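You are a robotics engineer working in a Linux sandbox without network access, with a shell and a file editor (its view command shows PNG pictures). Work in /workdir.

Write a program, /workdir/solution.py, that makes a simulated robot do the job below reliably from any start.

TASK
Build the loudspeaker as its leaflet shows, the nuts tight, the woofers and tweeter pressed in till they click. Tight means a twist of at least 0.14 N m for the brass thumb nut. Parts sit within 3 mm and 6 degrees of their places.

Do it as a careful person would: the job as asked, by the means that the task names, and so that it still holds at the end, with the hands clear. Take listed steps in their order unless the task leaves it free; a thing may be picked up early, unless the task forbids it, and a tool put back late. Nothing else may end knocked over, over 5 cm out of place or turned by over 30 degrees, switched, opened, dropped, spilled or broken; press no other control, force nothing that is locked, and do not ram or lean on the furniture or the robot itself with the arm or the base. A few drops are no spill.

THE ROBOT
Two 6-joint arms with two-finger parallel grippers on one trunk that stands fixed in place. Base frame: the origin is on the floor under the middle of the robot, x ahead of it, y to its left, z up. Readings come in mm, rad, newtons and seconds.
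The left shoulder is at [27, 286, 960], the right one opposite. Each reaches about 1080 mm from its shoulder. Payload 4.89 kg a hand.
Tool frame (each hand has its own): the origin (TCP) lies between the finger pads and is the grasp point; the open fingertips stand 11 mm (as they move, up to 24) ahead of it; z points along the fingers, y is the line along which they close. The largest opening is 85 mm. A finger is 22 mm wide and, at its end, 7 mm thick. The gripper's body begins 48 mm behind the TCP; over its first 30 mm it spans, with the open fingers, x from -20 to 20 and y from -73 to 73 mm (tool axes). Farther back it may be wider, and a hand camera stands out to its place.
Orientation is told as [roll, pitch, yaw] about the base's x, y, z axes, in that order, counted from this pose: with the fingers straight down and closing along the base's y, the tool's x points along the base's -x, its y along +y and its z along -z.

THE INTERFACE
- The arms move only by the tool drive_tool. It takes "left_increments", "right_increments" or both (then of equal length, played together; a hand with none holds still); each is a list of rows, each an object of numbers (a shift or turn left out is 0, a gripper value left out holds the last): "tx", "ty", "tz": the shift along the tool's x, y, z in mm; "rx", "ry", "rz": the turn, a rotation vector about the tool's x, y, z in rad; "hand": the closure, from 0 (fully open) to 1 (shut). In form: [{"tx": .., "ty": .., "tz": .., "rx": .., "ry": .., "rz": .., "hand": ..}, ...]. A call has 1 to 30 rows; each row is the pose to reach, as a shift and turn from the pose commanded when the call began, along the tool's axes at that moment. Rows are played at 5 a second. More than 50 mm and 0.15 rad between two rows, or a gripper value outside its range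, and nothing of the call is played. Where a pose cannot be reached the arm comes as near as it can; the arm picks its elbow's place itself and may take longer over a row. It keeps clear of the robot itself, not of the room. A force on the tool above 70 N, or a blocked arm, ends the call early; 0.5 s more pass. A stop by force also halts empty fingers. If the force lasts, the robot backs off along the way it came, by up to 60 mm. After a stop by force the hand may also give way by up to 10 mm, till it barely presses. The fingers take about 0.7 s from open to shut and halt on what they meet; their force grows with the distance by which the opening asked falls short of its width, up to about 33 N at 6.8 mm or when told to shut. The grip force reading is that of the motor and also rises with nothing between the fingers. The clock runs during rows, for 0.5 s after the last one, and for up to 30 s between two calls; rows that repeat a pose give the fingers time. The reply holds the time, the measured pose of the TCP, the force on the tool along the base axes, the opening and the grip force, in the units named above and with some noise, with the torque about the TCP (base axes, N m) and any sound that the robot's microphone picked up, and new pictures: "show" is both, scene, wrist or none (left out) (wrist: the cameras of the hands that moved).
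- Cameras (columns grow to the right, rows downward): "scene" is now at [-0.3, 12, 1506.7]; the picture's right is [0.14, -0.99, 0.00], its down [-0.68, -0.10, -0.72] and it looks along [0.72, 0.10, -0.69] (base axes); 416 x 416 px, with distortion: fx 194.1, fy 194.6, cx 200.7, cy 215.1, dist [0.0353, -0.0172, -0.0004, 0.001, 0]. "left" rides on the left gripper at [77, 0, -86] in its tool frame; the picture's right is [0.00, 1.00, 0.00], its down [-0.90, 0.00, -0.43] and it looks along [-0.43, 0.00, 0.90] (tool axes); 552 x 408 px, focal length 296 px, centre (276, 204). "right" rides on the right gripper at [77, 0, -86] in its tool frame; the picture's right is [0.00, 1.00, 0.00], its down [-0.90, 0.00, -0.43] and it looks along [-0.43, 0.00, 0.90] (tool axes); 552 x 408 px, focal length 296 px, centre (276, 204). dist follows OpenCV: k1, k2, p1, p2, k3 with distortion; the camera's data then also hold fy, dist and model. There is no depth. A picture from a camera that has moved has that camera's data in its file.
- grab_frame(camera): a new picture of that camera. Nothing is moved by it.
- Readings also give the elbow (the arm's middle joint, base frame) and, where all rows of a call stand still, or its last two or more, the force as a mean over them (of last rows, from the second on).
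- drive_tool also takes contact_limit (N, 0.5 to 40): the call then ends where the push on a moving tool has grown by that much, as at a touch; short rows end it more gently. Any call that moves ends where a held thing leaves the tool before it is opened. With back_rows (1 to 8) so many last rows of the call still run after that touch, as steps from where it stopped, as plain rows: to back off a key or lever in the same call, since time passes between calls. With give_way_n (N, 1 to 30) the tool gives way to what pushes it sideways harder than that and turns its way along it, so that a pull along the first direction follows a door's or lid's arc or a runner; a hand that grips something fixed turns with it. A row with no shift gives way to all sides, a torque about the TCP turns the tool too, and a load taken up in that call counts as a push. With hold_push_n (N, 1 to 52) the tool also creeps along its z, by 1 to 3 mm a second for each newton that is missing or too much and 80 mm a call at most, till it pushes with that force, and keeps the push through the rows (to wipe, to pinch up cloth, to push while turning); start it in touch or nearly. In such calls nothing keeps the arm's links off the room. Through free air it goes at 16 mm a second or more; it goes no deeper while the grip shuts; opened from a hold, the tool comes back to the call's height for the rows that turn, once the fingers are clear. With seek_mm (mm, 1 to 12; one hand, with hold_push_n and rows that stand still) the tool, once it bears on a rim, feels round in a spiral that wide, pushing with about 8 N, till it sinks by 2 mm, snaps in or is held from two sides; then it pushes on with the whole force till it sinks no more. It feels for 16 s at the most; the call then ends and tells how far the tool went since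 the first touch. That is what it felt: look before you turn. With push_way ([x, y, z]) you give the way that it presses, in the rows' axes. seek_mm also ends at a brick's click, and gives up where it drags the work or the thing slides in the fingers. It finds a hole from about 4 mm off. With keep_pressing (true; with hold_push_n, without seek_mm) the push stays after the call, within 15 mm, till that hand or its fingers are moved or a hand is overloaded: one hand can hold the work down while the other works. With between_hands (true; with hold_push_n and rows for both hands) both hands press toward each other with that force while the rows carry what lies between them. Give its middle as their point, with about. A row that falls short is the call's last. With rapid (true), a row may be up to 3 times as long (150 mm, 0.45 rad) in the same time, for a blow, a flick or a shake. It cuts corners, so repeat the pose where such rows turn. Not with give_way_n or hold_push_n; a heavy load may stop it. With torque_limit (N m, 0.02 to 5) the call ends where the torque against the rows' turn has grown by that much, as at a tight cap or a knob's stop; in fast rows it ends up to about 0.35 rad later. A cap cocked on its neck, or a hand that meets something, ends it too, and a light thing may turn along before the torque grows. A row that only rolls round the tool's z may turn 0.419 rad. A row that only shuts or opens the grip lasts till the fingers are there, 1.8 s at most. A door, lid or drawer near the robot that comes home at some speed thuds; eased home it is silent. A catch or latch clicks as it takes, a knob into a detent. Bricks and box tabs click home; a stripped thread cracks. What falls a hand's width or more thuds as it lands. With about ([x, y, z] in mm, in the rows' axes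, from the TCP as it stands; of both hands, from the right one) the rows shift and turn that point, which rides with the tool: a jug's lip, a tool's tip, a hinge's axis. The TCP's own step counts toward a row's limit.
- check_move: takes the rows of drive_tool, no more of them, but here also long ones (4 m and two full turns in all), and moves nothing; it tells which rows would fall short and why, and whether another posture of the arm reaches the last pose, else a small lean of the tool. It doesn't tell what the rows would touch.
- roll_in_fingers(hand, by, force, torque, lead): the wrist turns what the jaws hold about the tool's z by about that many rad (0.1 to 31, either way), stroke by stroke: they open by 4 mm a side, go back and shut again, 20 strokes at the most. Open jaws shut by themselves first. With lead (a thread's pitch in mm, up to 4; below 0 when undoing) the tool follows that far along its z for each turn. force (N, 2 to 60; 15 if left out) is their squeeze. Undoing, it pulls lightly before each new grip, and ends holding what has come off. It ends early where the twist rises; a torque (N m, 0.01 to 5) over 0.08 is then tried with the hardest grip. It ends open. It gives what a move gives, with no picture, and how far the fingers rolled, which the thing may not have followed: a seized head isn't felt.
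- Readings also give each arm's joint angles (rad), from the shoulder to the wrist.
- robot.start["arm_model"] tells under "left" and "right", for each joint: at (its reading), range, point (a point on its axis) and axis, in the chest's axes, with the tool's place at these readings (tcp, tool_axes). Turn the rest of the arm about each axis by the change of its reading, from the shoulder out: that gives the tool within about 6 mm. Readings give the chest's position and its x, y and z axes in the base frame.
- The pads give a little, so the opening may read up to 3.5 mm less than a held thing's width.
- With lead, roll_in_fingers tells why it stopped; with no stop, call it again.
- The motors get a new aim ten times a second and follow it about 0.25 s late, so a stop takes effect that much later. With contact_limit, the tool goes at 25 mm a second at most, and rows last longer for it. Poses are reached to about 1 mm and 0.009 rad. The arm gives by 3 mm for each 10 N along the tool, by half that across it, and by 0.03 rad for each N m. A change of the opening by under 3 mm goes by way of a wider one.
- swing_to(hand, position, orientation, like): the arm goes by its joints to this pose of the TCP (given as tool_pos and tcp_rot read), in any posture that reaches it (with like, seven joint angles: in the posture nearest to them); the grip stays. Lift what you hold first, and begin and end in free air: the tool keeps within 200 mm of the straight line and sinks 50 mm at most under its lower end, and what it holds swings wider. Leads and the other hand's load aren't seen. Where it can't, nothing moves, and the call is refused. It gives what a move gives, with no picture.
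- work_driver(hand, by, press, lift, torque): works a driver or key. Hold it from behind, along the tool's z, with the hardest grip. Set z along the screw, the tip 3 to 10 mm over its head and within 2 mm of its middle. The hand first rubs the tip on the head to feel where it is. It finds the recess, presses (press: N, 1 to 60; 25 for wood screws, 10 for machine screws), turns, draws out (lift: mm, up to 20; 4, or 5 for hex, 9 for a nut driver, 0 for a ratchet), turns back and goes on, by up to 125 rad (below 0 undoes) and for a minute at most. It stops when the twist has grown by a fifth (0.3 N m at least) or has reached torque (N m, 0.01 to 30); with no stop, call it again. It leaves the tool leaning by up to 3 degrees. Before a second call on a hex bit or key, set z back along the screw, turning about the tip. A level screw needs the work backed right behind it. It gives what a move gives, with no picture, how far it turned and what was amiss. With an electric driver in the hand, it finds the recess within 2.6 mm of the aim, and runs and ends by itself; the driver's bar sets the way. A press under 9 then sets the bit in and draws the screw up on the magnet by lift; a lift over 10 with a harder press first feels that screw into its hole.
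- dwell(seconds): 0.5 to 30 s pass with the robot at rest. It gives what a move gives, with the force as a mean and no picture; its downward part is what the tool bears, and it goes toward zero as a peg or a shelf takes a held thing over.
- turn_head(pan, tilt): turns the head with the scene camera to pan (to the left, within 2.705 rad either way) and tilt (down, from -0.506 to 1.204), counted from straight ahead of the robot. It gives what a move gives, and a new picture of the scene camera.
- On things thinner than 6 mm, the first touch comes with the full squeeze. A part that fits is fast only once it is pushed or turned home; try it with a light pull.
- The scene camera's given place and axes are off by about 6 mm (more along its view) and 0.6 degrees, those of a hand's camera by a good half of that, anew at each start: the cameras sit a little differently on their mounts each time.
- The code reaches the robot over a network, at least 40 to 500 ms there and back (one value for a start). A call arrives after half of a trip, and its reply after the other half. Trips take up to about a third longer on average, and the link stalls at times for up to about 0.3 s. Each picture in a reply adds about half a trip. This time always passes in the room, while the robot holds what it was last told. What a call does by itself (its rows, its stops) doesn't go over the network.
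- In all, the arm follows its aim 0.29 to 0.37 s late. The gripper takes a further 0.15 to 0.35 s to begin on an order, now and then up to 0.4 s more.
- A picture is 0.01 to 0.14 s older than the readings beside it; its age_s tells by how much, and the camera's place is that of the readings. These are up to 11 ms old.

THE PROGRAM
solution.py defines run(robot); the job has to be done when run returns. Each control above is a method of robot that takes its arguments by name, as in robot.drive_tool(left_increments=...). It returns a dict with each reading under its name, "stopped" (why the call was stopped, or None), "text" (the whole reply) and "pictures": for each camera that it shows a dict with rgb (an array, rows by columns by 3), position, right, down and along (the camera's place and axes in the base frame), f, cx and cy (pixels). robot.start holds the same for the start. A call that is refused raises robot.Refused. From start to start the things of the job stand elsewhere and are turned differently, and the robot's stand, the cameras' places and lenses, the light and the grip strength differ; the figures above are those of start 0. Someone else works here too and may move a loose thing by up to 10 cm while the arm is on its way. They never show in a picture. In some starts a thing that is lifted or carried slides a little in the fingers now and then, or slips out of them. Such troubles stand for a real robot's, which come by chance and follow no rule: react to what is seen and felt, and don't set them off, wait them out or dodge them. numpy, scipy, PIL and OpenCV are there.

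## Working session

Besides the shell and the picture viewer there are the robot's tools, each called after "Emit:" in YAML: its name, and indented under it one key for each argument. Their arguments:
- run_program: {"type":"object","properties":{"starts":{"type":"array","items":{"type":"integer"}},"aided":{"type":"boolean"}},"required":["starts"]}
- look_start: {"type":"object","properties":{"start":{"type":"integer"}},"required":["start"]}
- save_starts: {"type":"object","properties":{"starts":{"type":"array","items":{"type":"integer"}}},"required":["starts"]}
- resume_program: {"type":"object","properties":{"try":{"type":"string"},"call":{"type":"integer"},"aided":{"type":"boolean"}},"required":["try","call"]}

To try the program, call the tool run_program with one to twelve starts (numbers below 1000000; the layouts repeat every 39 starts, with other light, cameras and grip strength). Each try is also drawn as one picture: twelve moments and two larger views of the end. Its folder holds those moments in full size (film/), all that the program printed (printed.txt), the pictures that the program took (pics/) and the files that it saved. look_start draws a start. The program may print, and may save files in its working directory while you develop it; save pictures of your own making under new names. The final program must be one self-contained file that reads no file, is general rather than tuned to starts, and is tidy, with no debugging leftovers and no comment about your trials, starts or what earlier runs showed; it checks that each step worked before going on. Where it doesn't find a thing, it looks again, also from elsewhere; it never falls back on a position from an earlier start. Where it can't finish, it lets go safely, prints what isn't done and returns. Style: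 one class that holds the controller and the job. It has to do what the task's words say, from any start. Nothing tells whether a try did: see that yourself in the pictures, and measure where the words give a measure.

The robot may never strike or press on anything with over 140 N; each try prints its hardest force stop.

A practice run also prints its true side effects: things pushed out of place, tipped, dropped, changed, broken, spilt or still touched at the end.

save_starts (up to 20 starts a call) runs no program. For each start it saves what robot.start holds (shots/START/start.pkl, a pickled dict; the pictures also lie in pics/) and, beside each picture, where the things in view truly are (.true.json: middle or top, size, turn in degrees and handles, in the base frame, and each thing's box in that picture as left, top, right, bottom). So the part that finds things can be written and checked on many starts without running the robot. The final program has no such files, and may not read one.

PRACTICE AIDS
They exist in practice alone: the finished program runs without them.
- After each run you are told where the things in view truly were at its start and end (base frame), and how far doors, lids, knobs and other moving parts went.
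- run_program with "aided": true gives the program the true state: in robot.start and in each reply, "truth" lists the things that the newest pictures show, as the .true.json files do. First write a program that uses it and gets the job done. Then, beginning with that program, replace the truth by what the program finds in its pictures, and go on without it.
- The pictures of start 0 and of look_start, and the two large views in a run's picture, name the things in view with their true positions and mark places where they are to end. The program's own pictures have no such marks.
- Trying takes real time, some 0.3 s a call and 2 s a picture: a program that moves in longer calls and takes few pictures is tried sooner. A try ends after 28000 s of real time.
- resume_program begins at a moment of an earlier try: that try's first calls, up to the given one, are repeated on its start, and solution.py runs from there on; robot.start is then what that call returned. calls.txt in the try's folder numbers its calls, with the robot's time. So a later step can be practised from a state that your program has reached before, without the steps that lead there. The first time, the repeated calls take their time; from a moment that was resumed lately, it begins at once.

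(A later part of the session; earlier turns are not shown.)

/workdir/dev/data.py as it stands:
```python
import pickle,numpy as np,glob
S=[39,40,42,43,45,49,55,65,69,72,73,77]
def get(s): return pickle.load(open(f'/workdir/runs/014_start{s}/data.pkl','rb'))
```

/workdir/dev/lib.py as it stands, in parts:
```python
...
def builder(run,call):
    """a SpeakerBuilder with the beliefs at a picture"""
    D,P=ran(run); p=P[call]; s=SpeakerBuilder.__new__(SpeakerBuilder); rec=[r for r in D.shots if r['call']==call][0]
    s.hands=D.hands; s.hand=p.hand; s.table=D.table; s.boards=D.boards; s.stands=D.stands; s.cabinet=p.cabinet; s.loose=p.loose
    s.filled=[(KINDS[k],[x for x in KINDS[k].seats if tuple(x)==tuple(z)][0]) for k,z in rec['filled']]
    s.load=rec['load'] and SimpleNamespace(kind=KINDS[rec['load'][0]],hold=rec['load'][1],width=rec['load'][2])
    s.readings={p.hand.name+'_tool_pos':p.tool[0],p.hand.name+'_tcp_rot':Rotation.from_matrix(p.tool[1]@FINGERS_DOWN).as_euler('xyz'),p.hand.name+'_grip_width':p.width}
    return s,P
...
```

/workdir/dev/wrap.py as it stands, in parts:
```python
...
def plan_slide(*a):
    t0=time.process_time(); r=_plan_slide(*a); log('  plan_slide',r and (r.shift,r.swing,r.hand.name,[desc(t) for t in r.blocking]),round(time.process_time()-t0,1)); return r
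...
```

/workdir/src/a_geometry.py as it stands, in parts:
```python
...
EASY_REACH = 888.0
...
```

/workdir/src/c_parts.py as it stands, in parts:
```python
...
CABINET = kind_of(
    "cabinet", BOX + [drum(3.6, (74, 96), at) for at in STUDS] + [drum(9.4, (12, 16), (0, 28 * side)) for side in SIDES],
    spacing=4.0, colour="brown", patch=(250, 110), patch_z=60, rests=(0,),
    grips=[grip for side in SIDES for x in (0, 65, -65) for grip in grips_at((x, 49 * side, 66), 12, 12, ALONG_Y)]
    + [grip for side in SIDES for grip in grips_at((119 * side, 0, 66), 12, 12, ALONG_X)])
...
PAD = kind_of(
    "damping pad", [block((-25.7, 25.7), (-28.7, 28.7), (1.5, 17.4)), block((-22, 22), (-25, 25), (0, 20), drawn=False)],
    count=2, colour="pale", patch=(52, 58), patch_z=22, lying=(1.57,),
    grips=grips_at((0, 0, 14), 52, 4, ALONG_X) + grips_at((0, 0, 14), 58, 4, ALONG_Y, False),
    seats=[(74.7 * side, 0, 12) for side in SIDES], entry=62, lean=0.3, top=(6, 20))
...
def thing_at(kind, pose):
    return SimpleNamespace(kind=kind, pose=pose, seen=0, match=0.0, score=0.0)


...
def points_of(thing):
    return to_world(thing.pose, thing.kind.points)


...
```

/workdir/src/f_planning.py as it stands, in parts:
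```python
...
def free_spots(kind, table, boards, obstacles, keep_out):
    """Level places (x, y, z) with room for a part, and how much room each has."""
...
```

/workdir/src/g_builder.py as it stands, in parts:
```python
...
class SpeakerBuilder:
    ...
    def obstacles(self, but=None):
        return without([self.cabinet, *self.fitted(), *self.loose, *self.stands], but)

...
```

```bash
cd /workdir/dev; ls; cat build.sh wrap.py lib.py resume.py odd.py ed.py show.py
```

```text
ba.py
base.py
build.sh
cal.pk
collect.py
data.py
e1.py
e2.py
e3.py
e4.py
e5.py
e6.py
e7.py
e8.py
e9.py
ed.py
lib.py
lib0.py
mont.py
odd.py
rect.py
resume.py
s1.py
s2.py
shapes0.py
show.py
t1.py
t10.py
t11.py
t12.py
t13.py
t2.py
t20.py
t21.py
t22.py
t23.py
t24.py
t25.py
t26.py
t27.py
t28.py
t29.py
t3.py
t30.py
t4.py
t5.py
t6.py
t7.py
t8.py
t9.py
tab.py
wrap.py
x.py
#!/bin/bash
# build.sh        -> solution.py with logging;  build.sh final -> the clean file
cd /workdir; cat src/*.py > solution.py; [ "$1" = final ] || cat dev/wrap.py >> solution.py
python -m py_compile solution.py && python -m pyflakes solution.py 2>/dev/null; wc -l solution.py


# ================================================================ dev logging (not in the final file)
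import pickle, time, traceback
np.set_printoptions(precision=2, suppress=True, linewidth=200)
NAME={'speaker cabinet':CABINET,'front baffle':BAFFLE,'cabinet brace':BRACE,'damping pad':PAD,'crossover board':CROSSOVER,'woofer':WOOFER,'tweeter':TWEETER,'brass thumb nut':NUT,'speaker parts board':BOARD,'speaker panel board':BOARD}
LOG=open('log.txt','w')
def log(*a): print(*a,file=LOG,flush=True)
def desc(t): return f"{t.kind.name[:5]}{middle_of(t).round(1)} y{math.degrees(yaw_of(t.pose[1])):.1f} T{math.degrees(tilt_of(t.pose[1])):.1f} m{t.match:.2f}"
def short(a):
    if isinstance(a,SimpleNamespace) and hasattr(a,'pose'): return desc(a)
    if isinstance(a,SimpleNamespace): return getattr(a,'name','..')
    if isinstance(a,tuple) and len(a)==2 and getattr(a[1],'shape',0)==(3,3): return f"{a[0].round(1)} y{math.degrees(yaw_of(a[1]@FINGERS_DOWN)):.0f} T{math.degrees(tilt_of(a[1]@FINGERS_DOWN)):.0f}"
    if isinstance(a,(list,tuple)) and a and isinstance(a[0],SimpleNamespace): return '['+' '.join(short(x) for x in a[:2])+']'
    if callable(a): return ''
    return str(a)[:60]
class Dev(SpeakerBuilder):
    hs=[]; depth=0; calls=0; shots=None; truth=()
    def command(s,control,**kw):
        def wrapped(**kw):
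            r=control(**kw); s.calls+=1; s.last=r
            if 'truth' in r and r.get('pictures'): s.truth=r['truth']
            heard=re.findall('heard: (.*)',r['text'])
            soft='as much as was asked' in str(r.get('stopped'))
            if soft and s.stack[-1]=='lower': s.hs.append(r[s.hand.name+'_tool_pos'][2])
            if (r.get('stopped') and not soft) or heard: log('  '*s.depth,f'#{s.calls} STOP',str(r.get('stopped'))[:110],heard or '',r.get(s.hand.name+'_tool_pos'),r.get(s.hand.name+'_force'),'w',r.get(s.hand.name+'_grip_width'))
            if 'lead' in kw: log('  '*s.depth,f'#{s.calls} ROLL',r[s.hand.name+'_tool_pos'],' '.join(l for l in r['text'].split('\n') if not re.match(r'(left|right|chest|head|t:)',l))[:400])
            return r
        return super().command(wrapped,**kw)
    def shoot(s):
        p=super().shoot(); p.call=s.calls
        if s.shots is None: s.shots=[]
        shot=s.last['pictures'][s.hand.name]
        s.shots.append(dict(call=s.calls,shot={k:shot[k] for k in('rgb','f','cx','cy')},hand=s.hand.name,tool=p.tool,width=s.width,truth=s.truth,where=list(s.stack),
            load=s.load and (s.load.kind.name,s.load.hold,s.load.width),cabinet=s.cabinet and (s.cabinet.pose,s.cabinet.kind is CLOSED_CABINET),filled=[(k.name,z) for k,z in s.filled],loose=[(t.kind.name,t.pose) for t in s.loose]))
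        return p
    def tr(s,t):
        k=CABINET if t.kind is CLOSED_CABINET else t.kind
        c=[u for u in s.truth if NAME.get(u['name']) is k]
        if not c: return ''
        u=min(c,key=lambda u:norm(u['centre']-middle_of(t)))
        return f" ERR{(middle_of(t)-u['centre']).round(1)} y{wrap(math.degrees(yaw_of(t.pose[1]))-u['yaw'],180)*(not k.round):.1f} T{u['tilt']}"
    def after(s,name,res,a):
        if name=='get_bearings':
            log('mounts',*[h.mount*[1,1,1,1e3,1e3,1e3] for h in s.hands])
            for t in [s.table,s.cabinet,*s.boards,*s.loose]: log('   ',desc(t))
        if name=='inspect': return desc(res[0])+s.tr(res[0])
        if name=='track_cabinet': return desc(s.cabinet)+s.tr(s.cabinet)
        if name=='measure_load': t=s.carried(s.tool); return desc(t)+s.tr(t)
        if name=='pick': return f'{res} {s.hand.name} w{s.width} '+short(s.tool)
        if name=='lower': m=f'{res} stops {(np.array(s.hs)-a[0][0][2]).round(1)} end {((s.tool[0]-a[0][0])@s.cabinet.pose[1]).round(1)}'; s.hs.clear(); return m
        if name=='view_seat':
            if not res: return 'NONE'
            want=seated(res.kind,s.cabinet,min(res.kind.seats,key=lambda z:norm(to_world(s.cabinet.pose,z)-res.pose[0])))
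            return f'{res.kind.name[:5]} m{res.match:.2f} off{((res.pose[0]-want.pose[0])@s.cabinet.pose[1]).round(1)} y{math.degrees(wrap(yaw_of(res.pose[1])-yaw_of(want.pose[1]))):.1f} vs truth'+s.tr(want)
        if name=='touch_top': return f'proud {s.tool[0][2]-res[0][2]:.1f}'
        if name=='take_stock': return ' '.join('missing '+f'{k.name}{s.missing(k)}' for k in LEAFLET_ORDER if s.missing(k))
    def follow(s,poses,exact=False):
        try: return super().follow(poses,exact)
        except RuntimeError as e:
            if 'get where' in str(e): log('FOLLOW',short(poses[0]),short(poses[-1]),short(s.tool),len(poses),' | '.join(l for l in s.last['text'].split('\n') if not re.match('chest|head|'+without(s.hands,s.hand)[0].name+'_(f|g|t)',l))[:900])
            raise
def traced(name):
    f=getattr(Dev,name)
    def g(s,*a,**k):
        t0=time.process_time(); quiet=name in('track_cabinet','measure_load','take_stock','lower','inspect','view_seat','touch_top')
        if not quiet: log('  '*s.depth+f"#{s.calls} t{s.readings['t']:.0f} {name}",*[short(x) for x in a])
        s.depth+=1; s.stack.append(name)
        try: r=f(s,*a,**k)
        except RuntimeError as e:
            log('  '*s.depth+f'#{s.calls} !! {name}: {e}'); raise
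        finally: s.depth-=1; s.stack.pop()
        m=s.after(name,r,a)
        if m: log('  '*s.depth+f"#{s.calls} {name} -> {m} ({time.process_time()-t0:.1f}s)")
        return r
    setattr(Dev,name,g)
for _n in 'get_bearings survey take_stock search inspect track_cabinet measure_load pick lower set_down place_cabinet slide_cabinet insert tighten press_home fit_next recover set_down_x view_seat touch_top adjust'.split():
    if hasattr(Dev,_n): traced(_n)
_fit=fit
def fit(thing,pictures,slack,*a,**k):
    r=_fit(thing,pictures,slack,*a,**k)
    if DEV.stack and DEV.stack[-1] in('measure_load',):
        log('  '*DEV.depth+f'  fit {r.kind.name[:5]} n{r.seen} m{r.match:.2f} d{(middle_of(r)-middle_of(thing)).round(1)} r{pose_gap(r.pose,thing.pose)[3:].round(3)}')
    return r
_plan_slide=plan_slide
def plan_slide(*a):
    t0=time.process_time(); r=_plan_slide(*a); log('  plan_slide',r and (r.shift,r.swing,r.hand.name,[desc(t) for t in r.blocking]),round(time.process_time()-t0,1)); return r
SNAP=None
def restore(d,S):
    K={k.name:k for k in (*LEAFLET_ORDER,BRACE.stand,BAFFLE.stand)}
    d.hands=S['hands']; d.hand=d.hands[S['hand']=='right']; d.table=thing_at(TABLE_TOP,S['table']); d.facing=yaw_of(S['table'][1]); d.calls=S['call']
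    d.boards=[thing_at(BOARD,b) for b in S['boards']]; d.stands=[thing_at(K[k],q) for k,q in S['stands']]
    d.cabinet=thing_at(CLOSED_CABINET if S['cabinet'][1] else CABINET,S['cabinet'][0]); d.loose=[thing_at(K[k],q) for k,q in S['loose']]
    d.filled=[(K[k],[x for x in K[k].seats if tuple(x)==tuple(z)][0]) for k,z in S['filled']]
    d.command(d.robot.dwell,seconds=0.5)
    if S['load']: d.load=SimpleNamespace(kind=K[S['load'][0]],hold=S['load'][1],width=S['load'][2])
def run(robot):
    global DEV
    if SNAP: robot.start.setdefault('head pan, tilt',[0,0])
    DEV=d=Dev(robot); d.stack=['']; t0=time.time()
    try:
        if SNAP: restore(d,SNAP); snippet(d)
        else: d.build()
    except Exception: print("CRASH", traceback.format_exc().splitlines()[-1]); log(traceback.format_exc())
    log('END calls',d.calls,'t',d.readings['t'],'real',round(time.time()-t0),'cpu',round(time.process_time()))
    pickle.dump(dict(shots=d.shots,hands=d.hands,table=d.table and d.table.pose,boards=[b.pose for b in d.boards],stands=[(t.kind.name,t.pose) for t in d.stands]),open('data.pkl','wb'))
import sys,time,glob,pickle,copy; sys.path.insert(0,'/workdir/dev')
for f in sorted(glob.glob('/workdir/src/*.py')): exec(compile(open(f).read(),f,'exec'))
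from data import *; from mont import mont
np.set_printoptions(precision=2,suppress=True,linewidth=200)
NAME={'speaker cabinet':CABINET,'front baffle':BAFFLE,'cabinet brace':BRACE,'damping pad':PAD,'crossover board':CROSSOVER,'woofer':WOOFER,'tweeter':TWEETER,'brass thumb nut':NUT,'speaker parts board':BOARD,'speaker panel board':BOARD}
def mkhands(wall=flat_pose(0,2000,0)): return [hand_of('left',1,wall),hand_of('right',-1,wall)]
def mkpic(p,hands):
    h=p['hand']; rd=p['rd']; tool=(np.array(rd[h+'_tool_pos'],float),Rotation.from_euler('xyz',rd[h+'_tcp_rot']).as_matrix()@FINGERS_DOWN)
    q=picture_of(p,hands[h=='right'],tool,rd[h+'_grip_width']); q.rgb=p['rgb']; q.tag=p.get('tag'); return q
def truth_things(P):
    T=[]
    for p in P:
        for t in p['truth']:
            if t['name'] not in NAME: continue
            k=NAME[t['name']]; c=np.array(t['centre'],float)
            if any(u.kind is k and norm(u.c-c)<8 for u in T): continue
            T.append(SimpleNamespace(kind=k,c=c,tilt=t['tilt'],t=t,pose=(c-k.middle,spin(math.radians(t['yaw'])))))
    return T
def draw(things,pic,scale=2,others=()):
    im=cv2.resize(pic.rgb[...,::-1],None,fx=scale,fy=scale,interpolation=cv2.INTER_CUBIC)
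    for t in things:
        pts,_=seen_edges(t,pic,[o for o in list(things)+list(others) if o is not t])
        for u in (project(pic,to_world(t.pose,pts))+.5)*scale-.5: cv2.circle(im,tuple(np.round(u*16).astype(int)),int(8 if scale<4 else 16),(255,255,0),-1,cv2.LINE_AA,4)
    return im
def crop(im,pic,pt,half,scale):
    u=(project(pic,pt)+.5)*scale; return cv2.getRectSubPix(im,(2*half,2*half),tuple(map(float,u)))
def loaded(s):
    cal=pickle.load(open('/workdir/dev/cal.pk','rb')); P=get(s); hands=mkhands()
    for h in hands: h.mount=cal[s][0][h.name]
    pics=[mkpic(p,hands) for p in P]
    for h in hands: h.grey=table_grey([p for p in pics if p.hand is h][:6])
    return P,pics
KINDS={k.name:k for k in (*LEAFLET_ORDER,BRACE.stand,BAFFLE.stand)}
def ran(d):
    """pictures of a logged run, by call number"""
    D=pickle.load(open(glob.glob(f'/workdir/runs/{d}*/data.pkl')[-1],'rb')); pics={}
    for s in D['shots']:
        p=picture_of(s['shot'],D['hands'][s['hand']=='right'],s['tool'],s['width']); p.rgb=s['shot']['rgb']; p.truth=s['truth']; p.where=s['where']; p.call=s['call']; p.width=s['width']
        p.cabinet=s['cabinet'] and thing_at(CLOSED_CABINET if s['cabinet'][1] else CABINET,s['cabinet'][0])
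        p.fitted=[seated(KINDS[k],p.cabinet,z) for k,z in s['filled']]; p.loose=[thing_at(KINDS[k],q) for k,q in s['loose']]
        p.held=s['load'] and thing_at(KINDS[s['load'][0]],compose(s['tool'],inverse(s['load'][1])))
        if p.held: blank_out(p.clear,p,points_of(p.held))
        pics[s['call']]=p
    D['boards']=[thing_at(BOARD,b) for b in D['boards']]; D['stands']=[thing_at(KINDS[k],q) for k,q in D['stands']]; D['table']=D['table'] and thing_at(TABLE_TOP,D['table'])
    return SimpleNamespace(**D),pics
def report(t,T):
    u=min([u for u in T if u.kind is t.kind],key=lambda u:norm(u.c-middle_of(t)),default=None)
    if u is None: return f"{t.kind.name[:3]} ?? m{t.match:.2f}",9
    e=norm((u.c-middle_of(t))[:2 if t.kind is BOARD else 3]); ti=math.degrees(tilt_of(t.pose[1])); dy=0 if t.kind.round else math.degrees(wrap(yaw_of(t.pose[1])-yaw_of(u.pose[1]),math.pi))
    bad=e>2.5 or abs(ti-u.tilt)>6 or abs(dy)>4
    return f"{'**' if bad else ''}{t.kind.name[:3]} m{t.match:.2f}"+(f" e{e:.1f} T{ti:.0f}/{u.tilt} y{dy:.0f}" if bad or u.tilt else ''),bad
def builder(run,call):
    """a SpeakerBuilder with the beliefs at a picture"""
    D,P=ran(run); p=P[call]; s=SpeakerBuilder.__new__(SpeakerBuilder); rec=[r for r in D.shots if r['call']==call][0]
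    s.hands=D.hands; s.hand=p.hand; s.table=D.table; s.boards=D.boards; s.stands=D.stands; s.cabinet=p.cabinet; s.loose=p.loose
    s.filled=[(KINDS[k],[x for x in KINDS[k].seats if tuple(x)==tuple(z)][0]) for k,z in rec['filled']]
    s.load=rec['load'] and SimpleNamespace(kind=KINDS[rec['load'][0]],hold=rec['load'][1],width=rec['load'][2])
    s.readings={p.hand.name+'_tool_pos':p.tool[0],p.hand.name+'_tcp_rot':Rotation.from_matrix(p.tool[1]@FINGERS_DOWN).as_euler('xyz'),p.hand.name+'_grip_width':p.width}
    return s,P
def desc(t): return f"{t.kind.name[:5]}{middle_of(t).round(1)} y{math.degrees(yaw_of(t.pose[1])):.1f} T{math.degrees(tilt_of(t.pose[1])):.1f} m{t.match:.2f}"
# resume.py <run> <call of a picture> [snippet.py]: solution.py that goes on from that picture's state
from lib import *
import subprocess,base64
D=pickle.load(open(glob.glob(f'/workdir/runs/{sys.argv[1]}*/data.pkl')[-1],'rb')); call=int(sys.argv[2])
s=dict([s for s in D['shots'] if s['call']==call][0]); s.pop('shot'); s.pop('truth')
S=dict(s,hands=D['hands'],table=D['table'],boards=D['boards'],stands=D['stands'])
subprocess.run(['/workdir/dev/build.sh'])
body=open(sys.argv[3]).read() if len(sys.argv)>3 else 'def snippet(s):\n    s.get_bearings=lambda:None\n    if s.filled: s.place_cabinet=lambda:None\n    s.build()\n'
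open('/workdir/solution.py','a').write(f'''
import base64
SNAP=pickle.loads(base64.b64decode({base64.b64encode(pickle.dumps(S))!r}))
{body}''')
# odd.py <run prefix>: the noteworthy lines of the logs
import sys,glob,re,numpy as np
num=lambda s:np.array(s.split(),float)
for f in sorted(glob.glob(f'/workdir/runs/{sys.argv[1]}*/log.txt')):
    L=open(f).read().split('\n'); print('==',f.split('/')[-2],L[-2]); last=''; kind=''; st=[]; seen=set()
    for l in L:
        l=l.strip(); o=None
        if m:=re.search(r'fit_next (\w+)$|fit_next (\w+) \w+$',l): kind=(m[1] or m[2])[:3]
        if '!!' in l:
            k=l.split(': ')[-1]
            if k!=last and k not in seen: o=l
            if 'no way' in k or 'no room' in k: seen.add(k)
            last=k
        elif 'FOLLOW' in l or 'Traceback' in l or 'Error' in l: o=l
        elif 'STOP' in l and 'torque asked' not in l and "['snap']" not in l: o=re.sub('; the commanded.*?one','',l)
        elif m:=re.search(r'(inspect|measure_load|track_cabinet) ->.*ERR\[(.*?)\] y(\S+)',l):
            if np.abs(num(m[2])).max()>1.8 and np.abs(num(m[2])).max()<40: o=l
        elif m:=re.search(r'lower -> (\w+) stops \[(.*?)\]',l): st.append(f'{kind}{len(m[2].split())}'+('' if m[1]=='True' else 'F'))
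        elif m:=re.search(r'proud (\S+)',l):
            if abs(float(m[1]))>1.6: o=l+' '+kind
        elif m:=re.search(r'view_seat -> (NONE|\w+ m(\S+))',l):
            if m[1]=='NONE' or float(m[2])<.55: o=l
        if '!!' not in l and 'pick ->' in l: last=''
        if o: print('  ',re.sub(r' \(\d+\.\ds\)','',o)[:170])
    print('  ',' '.join(st))
def sub(p,*pairs):
    p='/workdir/'+p; s=open(p).read()
    for a,b in zip(pairs[::2],pairs[1::2]):
        assert a in s,(p,a)
        s=s.replace(a,b)
    open(p,'w').write(s)
def between(p,a,b,new):
    p='/workdir/'+p; s=open(p).read(); i=s.index(a); j=s.index(b,i+1) if b else len(s)
    open(p,'w').write(s[:i]+new+s[j:])
from lib import *
# show.py run calls... : pictures with the program's beliefs drawn in
D,P=ran(sys.argv[1]); ims=[]; calls=[int(a) for a in sys.argv[2:] if a[0]!='-']; raw='-r' in sys.argv
for c in calls:
    p=P[c]; im=draw([] if raw else [t for t in [p.cabinet,*p.fitted,*p.loose] if t],p,1)
    if p.held and not raw:
        q=changed(p,clear=np.ones_like(p.clear)); pts,_=seen_edges(p.held,q,[gripper_at(p.tool,p.width,False)])
        for u in project(p,to_world(p.held.pose,pts)): cv2.circle(im,tuple(np.round(u*16).astype(int)),8,(0,0,255),-1,cv2.LINE_AA,4)
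    ims.append(im)
mont(ims,min(3,len(ims)),'/workdir/v/a.png',labels=calls)
```

```bash
cd /workdir; ls runs | tail -14; sed -n 18,60p runs/023*83*/log.txt | cut -c1-200; cat dev/t21.py
```

```text
021_start60
022_start60
023_start78
023_start79
023_start80
023_start81
023_start82
023_start83
023_start84
023_start85
023_start86
023_start87
023_start88
023_start89
    thumb[1032.  -260.6  746.3] y0.1 T0.0 m0.75
    thumb[ 659.7 -231.4  754.3] y-0.1 T0.0 m0.74
    thumb[ 855.2 -323.   753.2] y-0.0 T1.4 m0.73
#32 t67 place_cabinet
  #36 track_cabinet -> cabin[874.4  26.6 788. ] y81.4 T0.0 m0.57 ERR[ 0.4 -0.4  0. ] y0.4 T0 (0.3s)
  plan_slide (array([-120.,    0.]), np.float64(0.6), 'left', ['dampi[711.4  36.7 750. ] y60.7 T0.0 m0.63']) 0.3
  #36 t105 pick dampi[711.4  36.7 750. ] y60.7 T0.0 m0.63 
    #40 inspect -> dampi[711.2  37.3 751.3] y60.9 T0.7 m0.64 ERR[0.2 0.3 1.3] y-0.1 T0 (1.0s)
  #47 pick -> True left w52.2 [710.9  35.3 798.6] y-29 T0 (1.1s)
  #47 t132 set_down  [cabin[874.4  26.6 788. ] y81.4 T0.0 m0.00 cabin[864.4  26.6 788. ] y84.3 T0.0 m0.00]
        fit dampi n152 m0.57 d[-0.2  0.1  0. ] r[-0.01 -0.02 -0.  ]
        fit dampi n152 m0.57 d[-0.2  0.1  0. ] r[-0.01 -0.02 -0.  ]
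        fit dampi n152 m0.57 d[ 0.1 -0.1  3.6] r[-0.01 -0.02 -0.  ]
        fit dampi n152 m0.57 d[-0.   0.   7.8] r[-0.01 -0.02 -0.  ]
        fit dampi n152 m0.48 d[ 1.7 -0.9  6.8] r[-0.09 -0.17  0.  ]
    #49 measure_load -> dampi[711.8  35.6 858.9] y60.8 T0.4 m0.00 ERR[-0.2 -0.4  0.9] y-0.2 T0 (0.1s)
    #49 !! set_down: there is no room to set the damping pad down
  #49 !! place_cabinet: there is no room to set the damping pad down
#49 t135 recover
  #50 t137 set_down 
        fit dampi n152 m0.58 d[-0.2  0.1  0. ] r[-0.01 -0.02 -0.  ]
        fit dampi n152 m0.59 d[-0.1  0.  -0. ] r[-0.01 -0.02 -0.  ]
        fit dampi n152 m0.58 d[ 0.  -0.1  3.7] r[-0.01 -0.02 -0.  ]
        fit dampi n152 m0.59 d[-0.   0.   7.8] r[-0.01 -0.02 -0.  ]
        fit dampi n152 m0.47 d[ 1.7 -0.9  7. ] r[-0.09 -0.16  0.  ]
    #52 measure_load -> dampi[711.7  36.5 866.9] y60.8 T0.4 m0.00 ERR[ 0.7 -0.5  0.9] y-0.2 T0 (0.2s)
  #61 track_cabinet -> cabin[874.5  26.6 788. ] y81.4 T0.0 m0.57 ERR[ 0.5 -0.4  0. ] y0.4 T0 (0.1s)
#61 t160 place_cabinet
  #65 track_cabinet -> cabin[874.4  26.7 788. ] y81.4 T0.0 m0.57 ERR[ 0.4 -0.3  0. ] y0.4 T0 (0.2s)
  plan_slide (array([-120.,    0.]), np.float64(0.6), 'left', ['dampi[720.8  57.3 750. ] y75.0 T0.0 m0.00']) 0.3
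  #65 t168 pick dampi[720.8  57.3 750. ] y75.0 T0.0 m0.00 
    #69 inspect -> dampi[720.5  56.2 750.7] y75.0 T0.2 m0.57 ERR[ 0.5 -0.8  0.7] y0.0 T0 (1.1s)
  #76 pick -> True left w52.1 [722.3  54.9 797.7] y-15 T0 (1.2s)
  #76 t194 set_down  [cabin[874.4  26.7 788. ] y81.4 T0.0 m0.00 cabin[864.4  26.7 788. ] y84.3 T0.0 m0.00]
        fit dampi n152 m0.55 d[-0.1 -0.   0.3] r[-0.   -0.02  0.  ]
        fit dampi n152 m0.54 d[-0.1 -0.   0.3] r[-0.01 -0.02  0.  ]
        fit dampi n152 m0.54 d[-0.1 -0.   4.3] r[-0.01 -0.02  0.  ]
        fit dampi n152 m0.54 d[ 0.1 -0.   8.1] r[-0.01 -0.02  0.  ]
        fit dampi n152 m0.43 d[ 2.8 -0.7  4.5] r[0.01 0.02 0.  ]
    #78 measure_load -> dampi[719.3  55.9 859.1] y75.2 T0.1 m0.00 ERR[ 0.3 -0.1  0.1] y0.2 T0 (0.1s)
    #78 !! set_down: there is no room to set the damping pad down
  #78 !! place_cabinet: there is no room to set the damping pad down
#78 t196 recover
from lib import *
import json
def layout(s):
    T={}
    for c in ['scene','left','right']:
        try: d=json.load(open(f'/workdir/shots/{s}/pics/000_{c}.true.json'))
        except: continue
        for t in d['things']: T[(t['name'],tuple(t['centre']))]=t
    T=truth_things([dict(truth=list(T.values()))])
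    for t in T:
        if t.kind is BOARD: t.pose=(np.array([*t.c[:2],740.]),t.pose[1]@spin(math.pi/2))
    B=of_kind(T,BOARD); baf=of_kind(T,BAFFLE)[0]; cab=of_kind(T,CABINET)[0]
    if not any(b.t['name']=='speaker panel board' for b in B): R=baf.pose[1]@spin(math.pi/2); R=R if R[0,0]>0 else R@spin(math.pi); B.append(thing_at(BOARD,(baf.pose[0]*[1,1,0]+[0,0,740]-70*R[:,0],R)))
    if len(B)<2:
        R=B[0].pose[1]; R=R if R[0,0]>0 else R@spin(math.pi); B.append(thing_at(BOARD,(B[0].pose[0]-610*R[:,1],R)))
    m=(B[0].pose[0]+B[1].pose[0])/2; table=thing_at(TABLE_TOP,flat_pose(491,380,740,.785) if s==3 else flat_pose(566+50*round((m[0]-205-566)/50),21+50*round((m[1]-21)/50),740))
    return cab,table,B, [t for t in T if t.kind is not BOARD and t.kind is not CABINET]
if __name__=='__main__':
  for s in range(39):
    cab,table,B,parts=layout(s); H=mkhands(compose(table.pose,flat_pose(0,611,0))); t0=time.time(); r=plan_slide(H,cab,table,B,parts); c0=reach_cost(H,cab.pose[0][None,:2],cab.pose[1],parts)[0]
    out=f'{s} cab{cab.pose[0][:2]} y{math.degrees(yaw_of(cab.pose[1])):.0f} cost {c0:.1f}'
    if r:
        cab2=thing_at(CABINET,r.poses[-1]); c1=reach_cost(H,cab2.pose[0][None,:2],cab2.pose[1],parts)[0]; r2=plan_slide(H,cab2,table,B,[p for p in parts if all(p is not q for q in r.blocking)])
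        out+=f' -> {c1:.1f} shift{r.shift} swing {r.swing:.2f} {r.hand.name} block {[t.kind.name[:5] for t in r.blocking]} again {r2 and (r2.shift,r2.swing)}'
    print(out,f'{time.time()-t0:.1f}s',flush=True)
```

```bash
cd /workdir/dev; cat > top.py <<'E'
from lib import *
def plan_image(s,extra=(),spots=None,scale=0.7):
    im=np.full((int(800*scale),int(1400*scale),3),255,np.uint8)
    px=lambda p:np.stack([(720-p[...,1])*scale,(1250-p[...,0])*scale],-1).round().astype(np.int32)
    for ts,c in (([s.table],(200,200,200)),(s.boards,(100,180,220)),(s.stands,(0,0,0)),([s.cabinet],(0,50,130)),(s.loose,(200,0,0)),(extra,(0,0,255))):
        for t in ts: cv2.polylines(im,[cv2.convexHull(px(points_of(t)))],True,c,1)
    for h in s.hands: cv2.circle(im,tuple(map(int,px(h.shoulder))),int(EASY_REACH*scale),(0,160,0),1)
    for p in spots if spots is not None else (): cv2.circle(im,tuple(map(int,px(p))),1,(255,0,255),-1)
    return im
if __name__=='__main__':
    s,P=builder('023_start83',36)
    sl=plan_slide(s.hands,s.cabinet,s.table,s.boards,s.loose); K=[thing_at(CABINET,p) for p in sl.poses]
    sp,room=free_spots(PAD,s.table,s.boards,s.obstacles(sl.blocking[0]),K)
    cv2.imwrite('/workdir/v/a.png',plan_image(s,K[-1:],sp))
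E
python top.py
```

```text
(no output)
```

View /workdir/v/a.png

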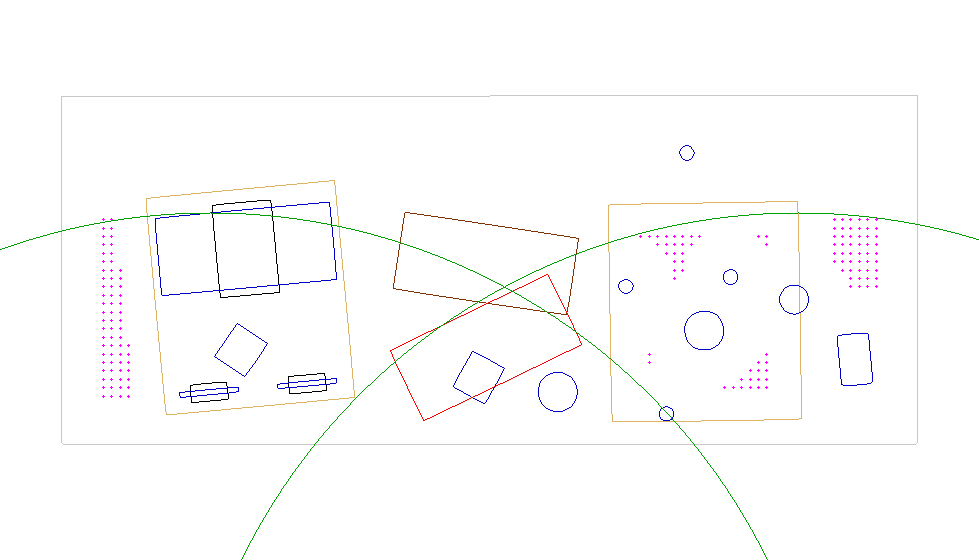

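```bash
cd /workdir; for d in runs/02[0-3]*; do echo $d $(grep -A40 'fit_next crossover' $d/log.txt | grep -m3 'lower ->' | sed 's/ *#[0-9]* lower -> //; s/ ([0-9.]*s)//' | tr -s ' ' | cut -c1-130); done; echo; for d in runs/023*; do echo $d $(grep -A40 'fit_next baffle' $d/log.txt | grep -m2 -E 'lower ->|measure_load ->' | sed 's/ *#[0-9]* lower -> //; s/ ([0-9.]*s)//; s/.*ERR/ERR/' | tr -s ' ' | cut -c1-130); done
```

```text
runs/020_start60
runs/021_start60
runs/022_start60
runs/023_start78 True stops [-0.3] end [ 0.3 -0.1 -0.3] True stops [-0.1] end [ 0.2 0.1 -0.1]
runs/023_start79 True stops [-0.] end [ 0.4 -1.2 -0. ] True stops [0.2] end [ 0. -0.6 0.2]
runs/023_start80 True stops [-0.1] end [ 0. -0.6 -0.1] True stops [-0.3] end [-0.8 -0.4 -0.3]
runs/023_start81 True stops [-0.] end [-0.6 -0.5 -0. ] True stops [-0.1] end [-0.5 -0.4 -0.1]
runs/023_start82 False stops [9.2 6.4 8.4 9.9] end [ 1.3 0.3 74.2] False stops [9.6] end [ 0.5 2. 74.2] True stops [0.1] end [-0.2 0.6 0.1]
runs/023_start83
runs/023_start84 True stops [-0.1] end [-0.1 -0.1 -0.1] True stops [0.3] end [0.6 0.3 0.3]
runs/023_start85 True stops [0.1] end [0.5 0.2 0.1] True stops [0.3] end [-0.6 -0.4 0.3]
runs/023_start86 True stops [0.1] end [0.5 0.1 0.1] True stops [-0.3] end [-0. -1.3 -0.3]
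runs/023_start87 True stops [8.9 0.1] end [-0.3 0.2 0.1] True stops [-0.] end [ 0.3 0.4 -0. ]
runs/023_start88 True stops [ 4.2 5.1 4.6 6.3 -0.1] end [-0.5 -0.7 -0.1] True stops [0.6] end [-0.6 -0.1 0.6]
runs/023_start89 True stops [-0.1] end [-0.2 -0.3 -0.1] True stops [0.1] end [-0.2 -0.1 0.1]

runs/023_start78 ERR[-1. 0.6 -0.2] y0.4 T0 True stops [1.7] end [-0.1 0.4 1.7]
runs/023_start79 ERR[-0. 0.3 0.4] y0.2 T0 True stops [22.1 10.3 0.9] end [-0.1 -0.7 0.9]
runs/023_start80 ERR[-0.2 0.9 -0.2] y0.4 T0 True stops [1.2] end [ 0.5 -0.3 1.2]
runs/023_start81 ERR[ 0.9 0.9 -1.9] y0.0 T1 True stops [ 6.9 -1. ] end [ 0.2 -1.3 -1. ]
runs/023_start82 ERR[ 1. 1.4 -0.1] y-0.3 T0 False stops [21.8 22. 21.6 22.3 21.5 21.3 22. 19.7 21.8 22. 22.2 22.3 22.2 22.4 22.1 20.9 20.8 22.2 22.2 19.9 22.2 21.6 22.6 21.9
runs/023_start83
runs/023_start84 ERR[0.6 0.2 0.5] y-0.0 T0 True stops [1.5] end [-0.1 0.1 1.5]
runs/023_start85 ERR[-0.7 0.3 -0.5] y-0.4 T0 True stops [13.1 1. ] end [-0.4 1.3 1. ]
runs/023_start86 ERR[-1.1 0.6 0.1] y0.1 T0 True stops [22.4 22.4 22.4 22.6 22.4 22.5 11.1 1.1] end [-0.1 2.4 1.1]
runs/023_start87 ERR[0.4 0.5 0.4] y-0.4 T1 True stops [21.8 22. 21.4 22. 21.5 20.8 22.8 22.8 20.7 22.3 1.1] end [ 0.7 -0.5 1.1]
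runs/023_start88 ERR[ 0.7 -0.6 0.2] y-0.4 T0 True stops [21.9 13.5 1. ] end [-0.9 -0.3 1. ]
runs/023_start89 ERR[1.1 0. 0.5] y0.1 T0 True stops [20.8 22.2 20.4 22. 21.9 22.3 22.7 1. ] end [0.7 1.6 1. ]
```

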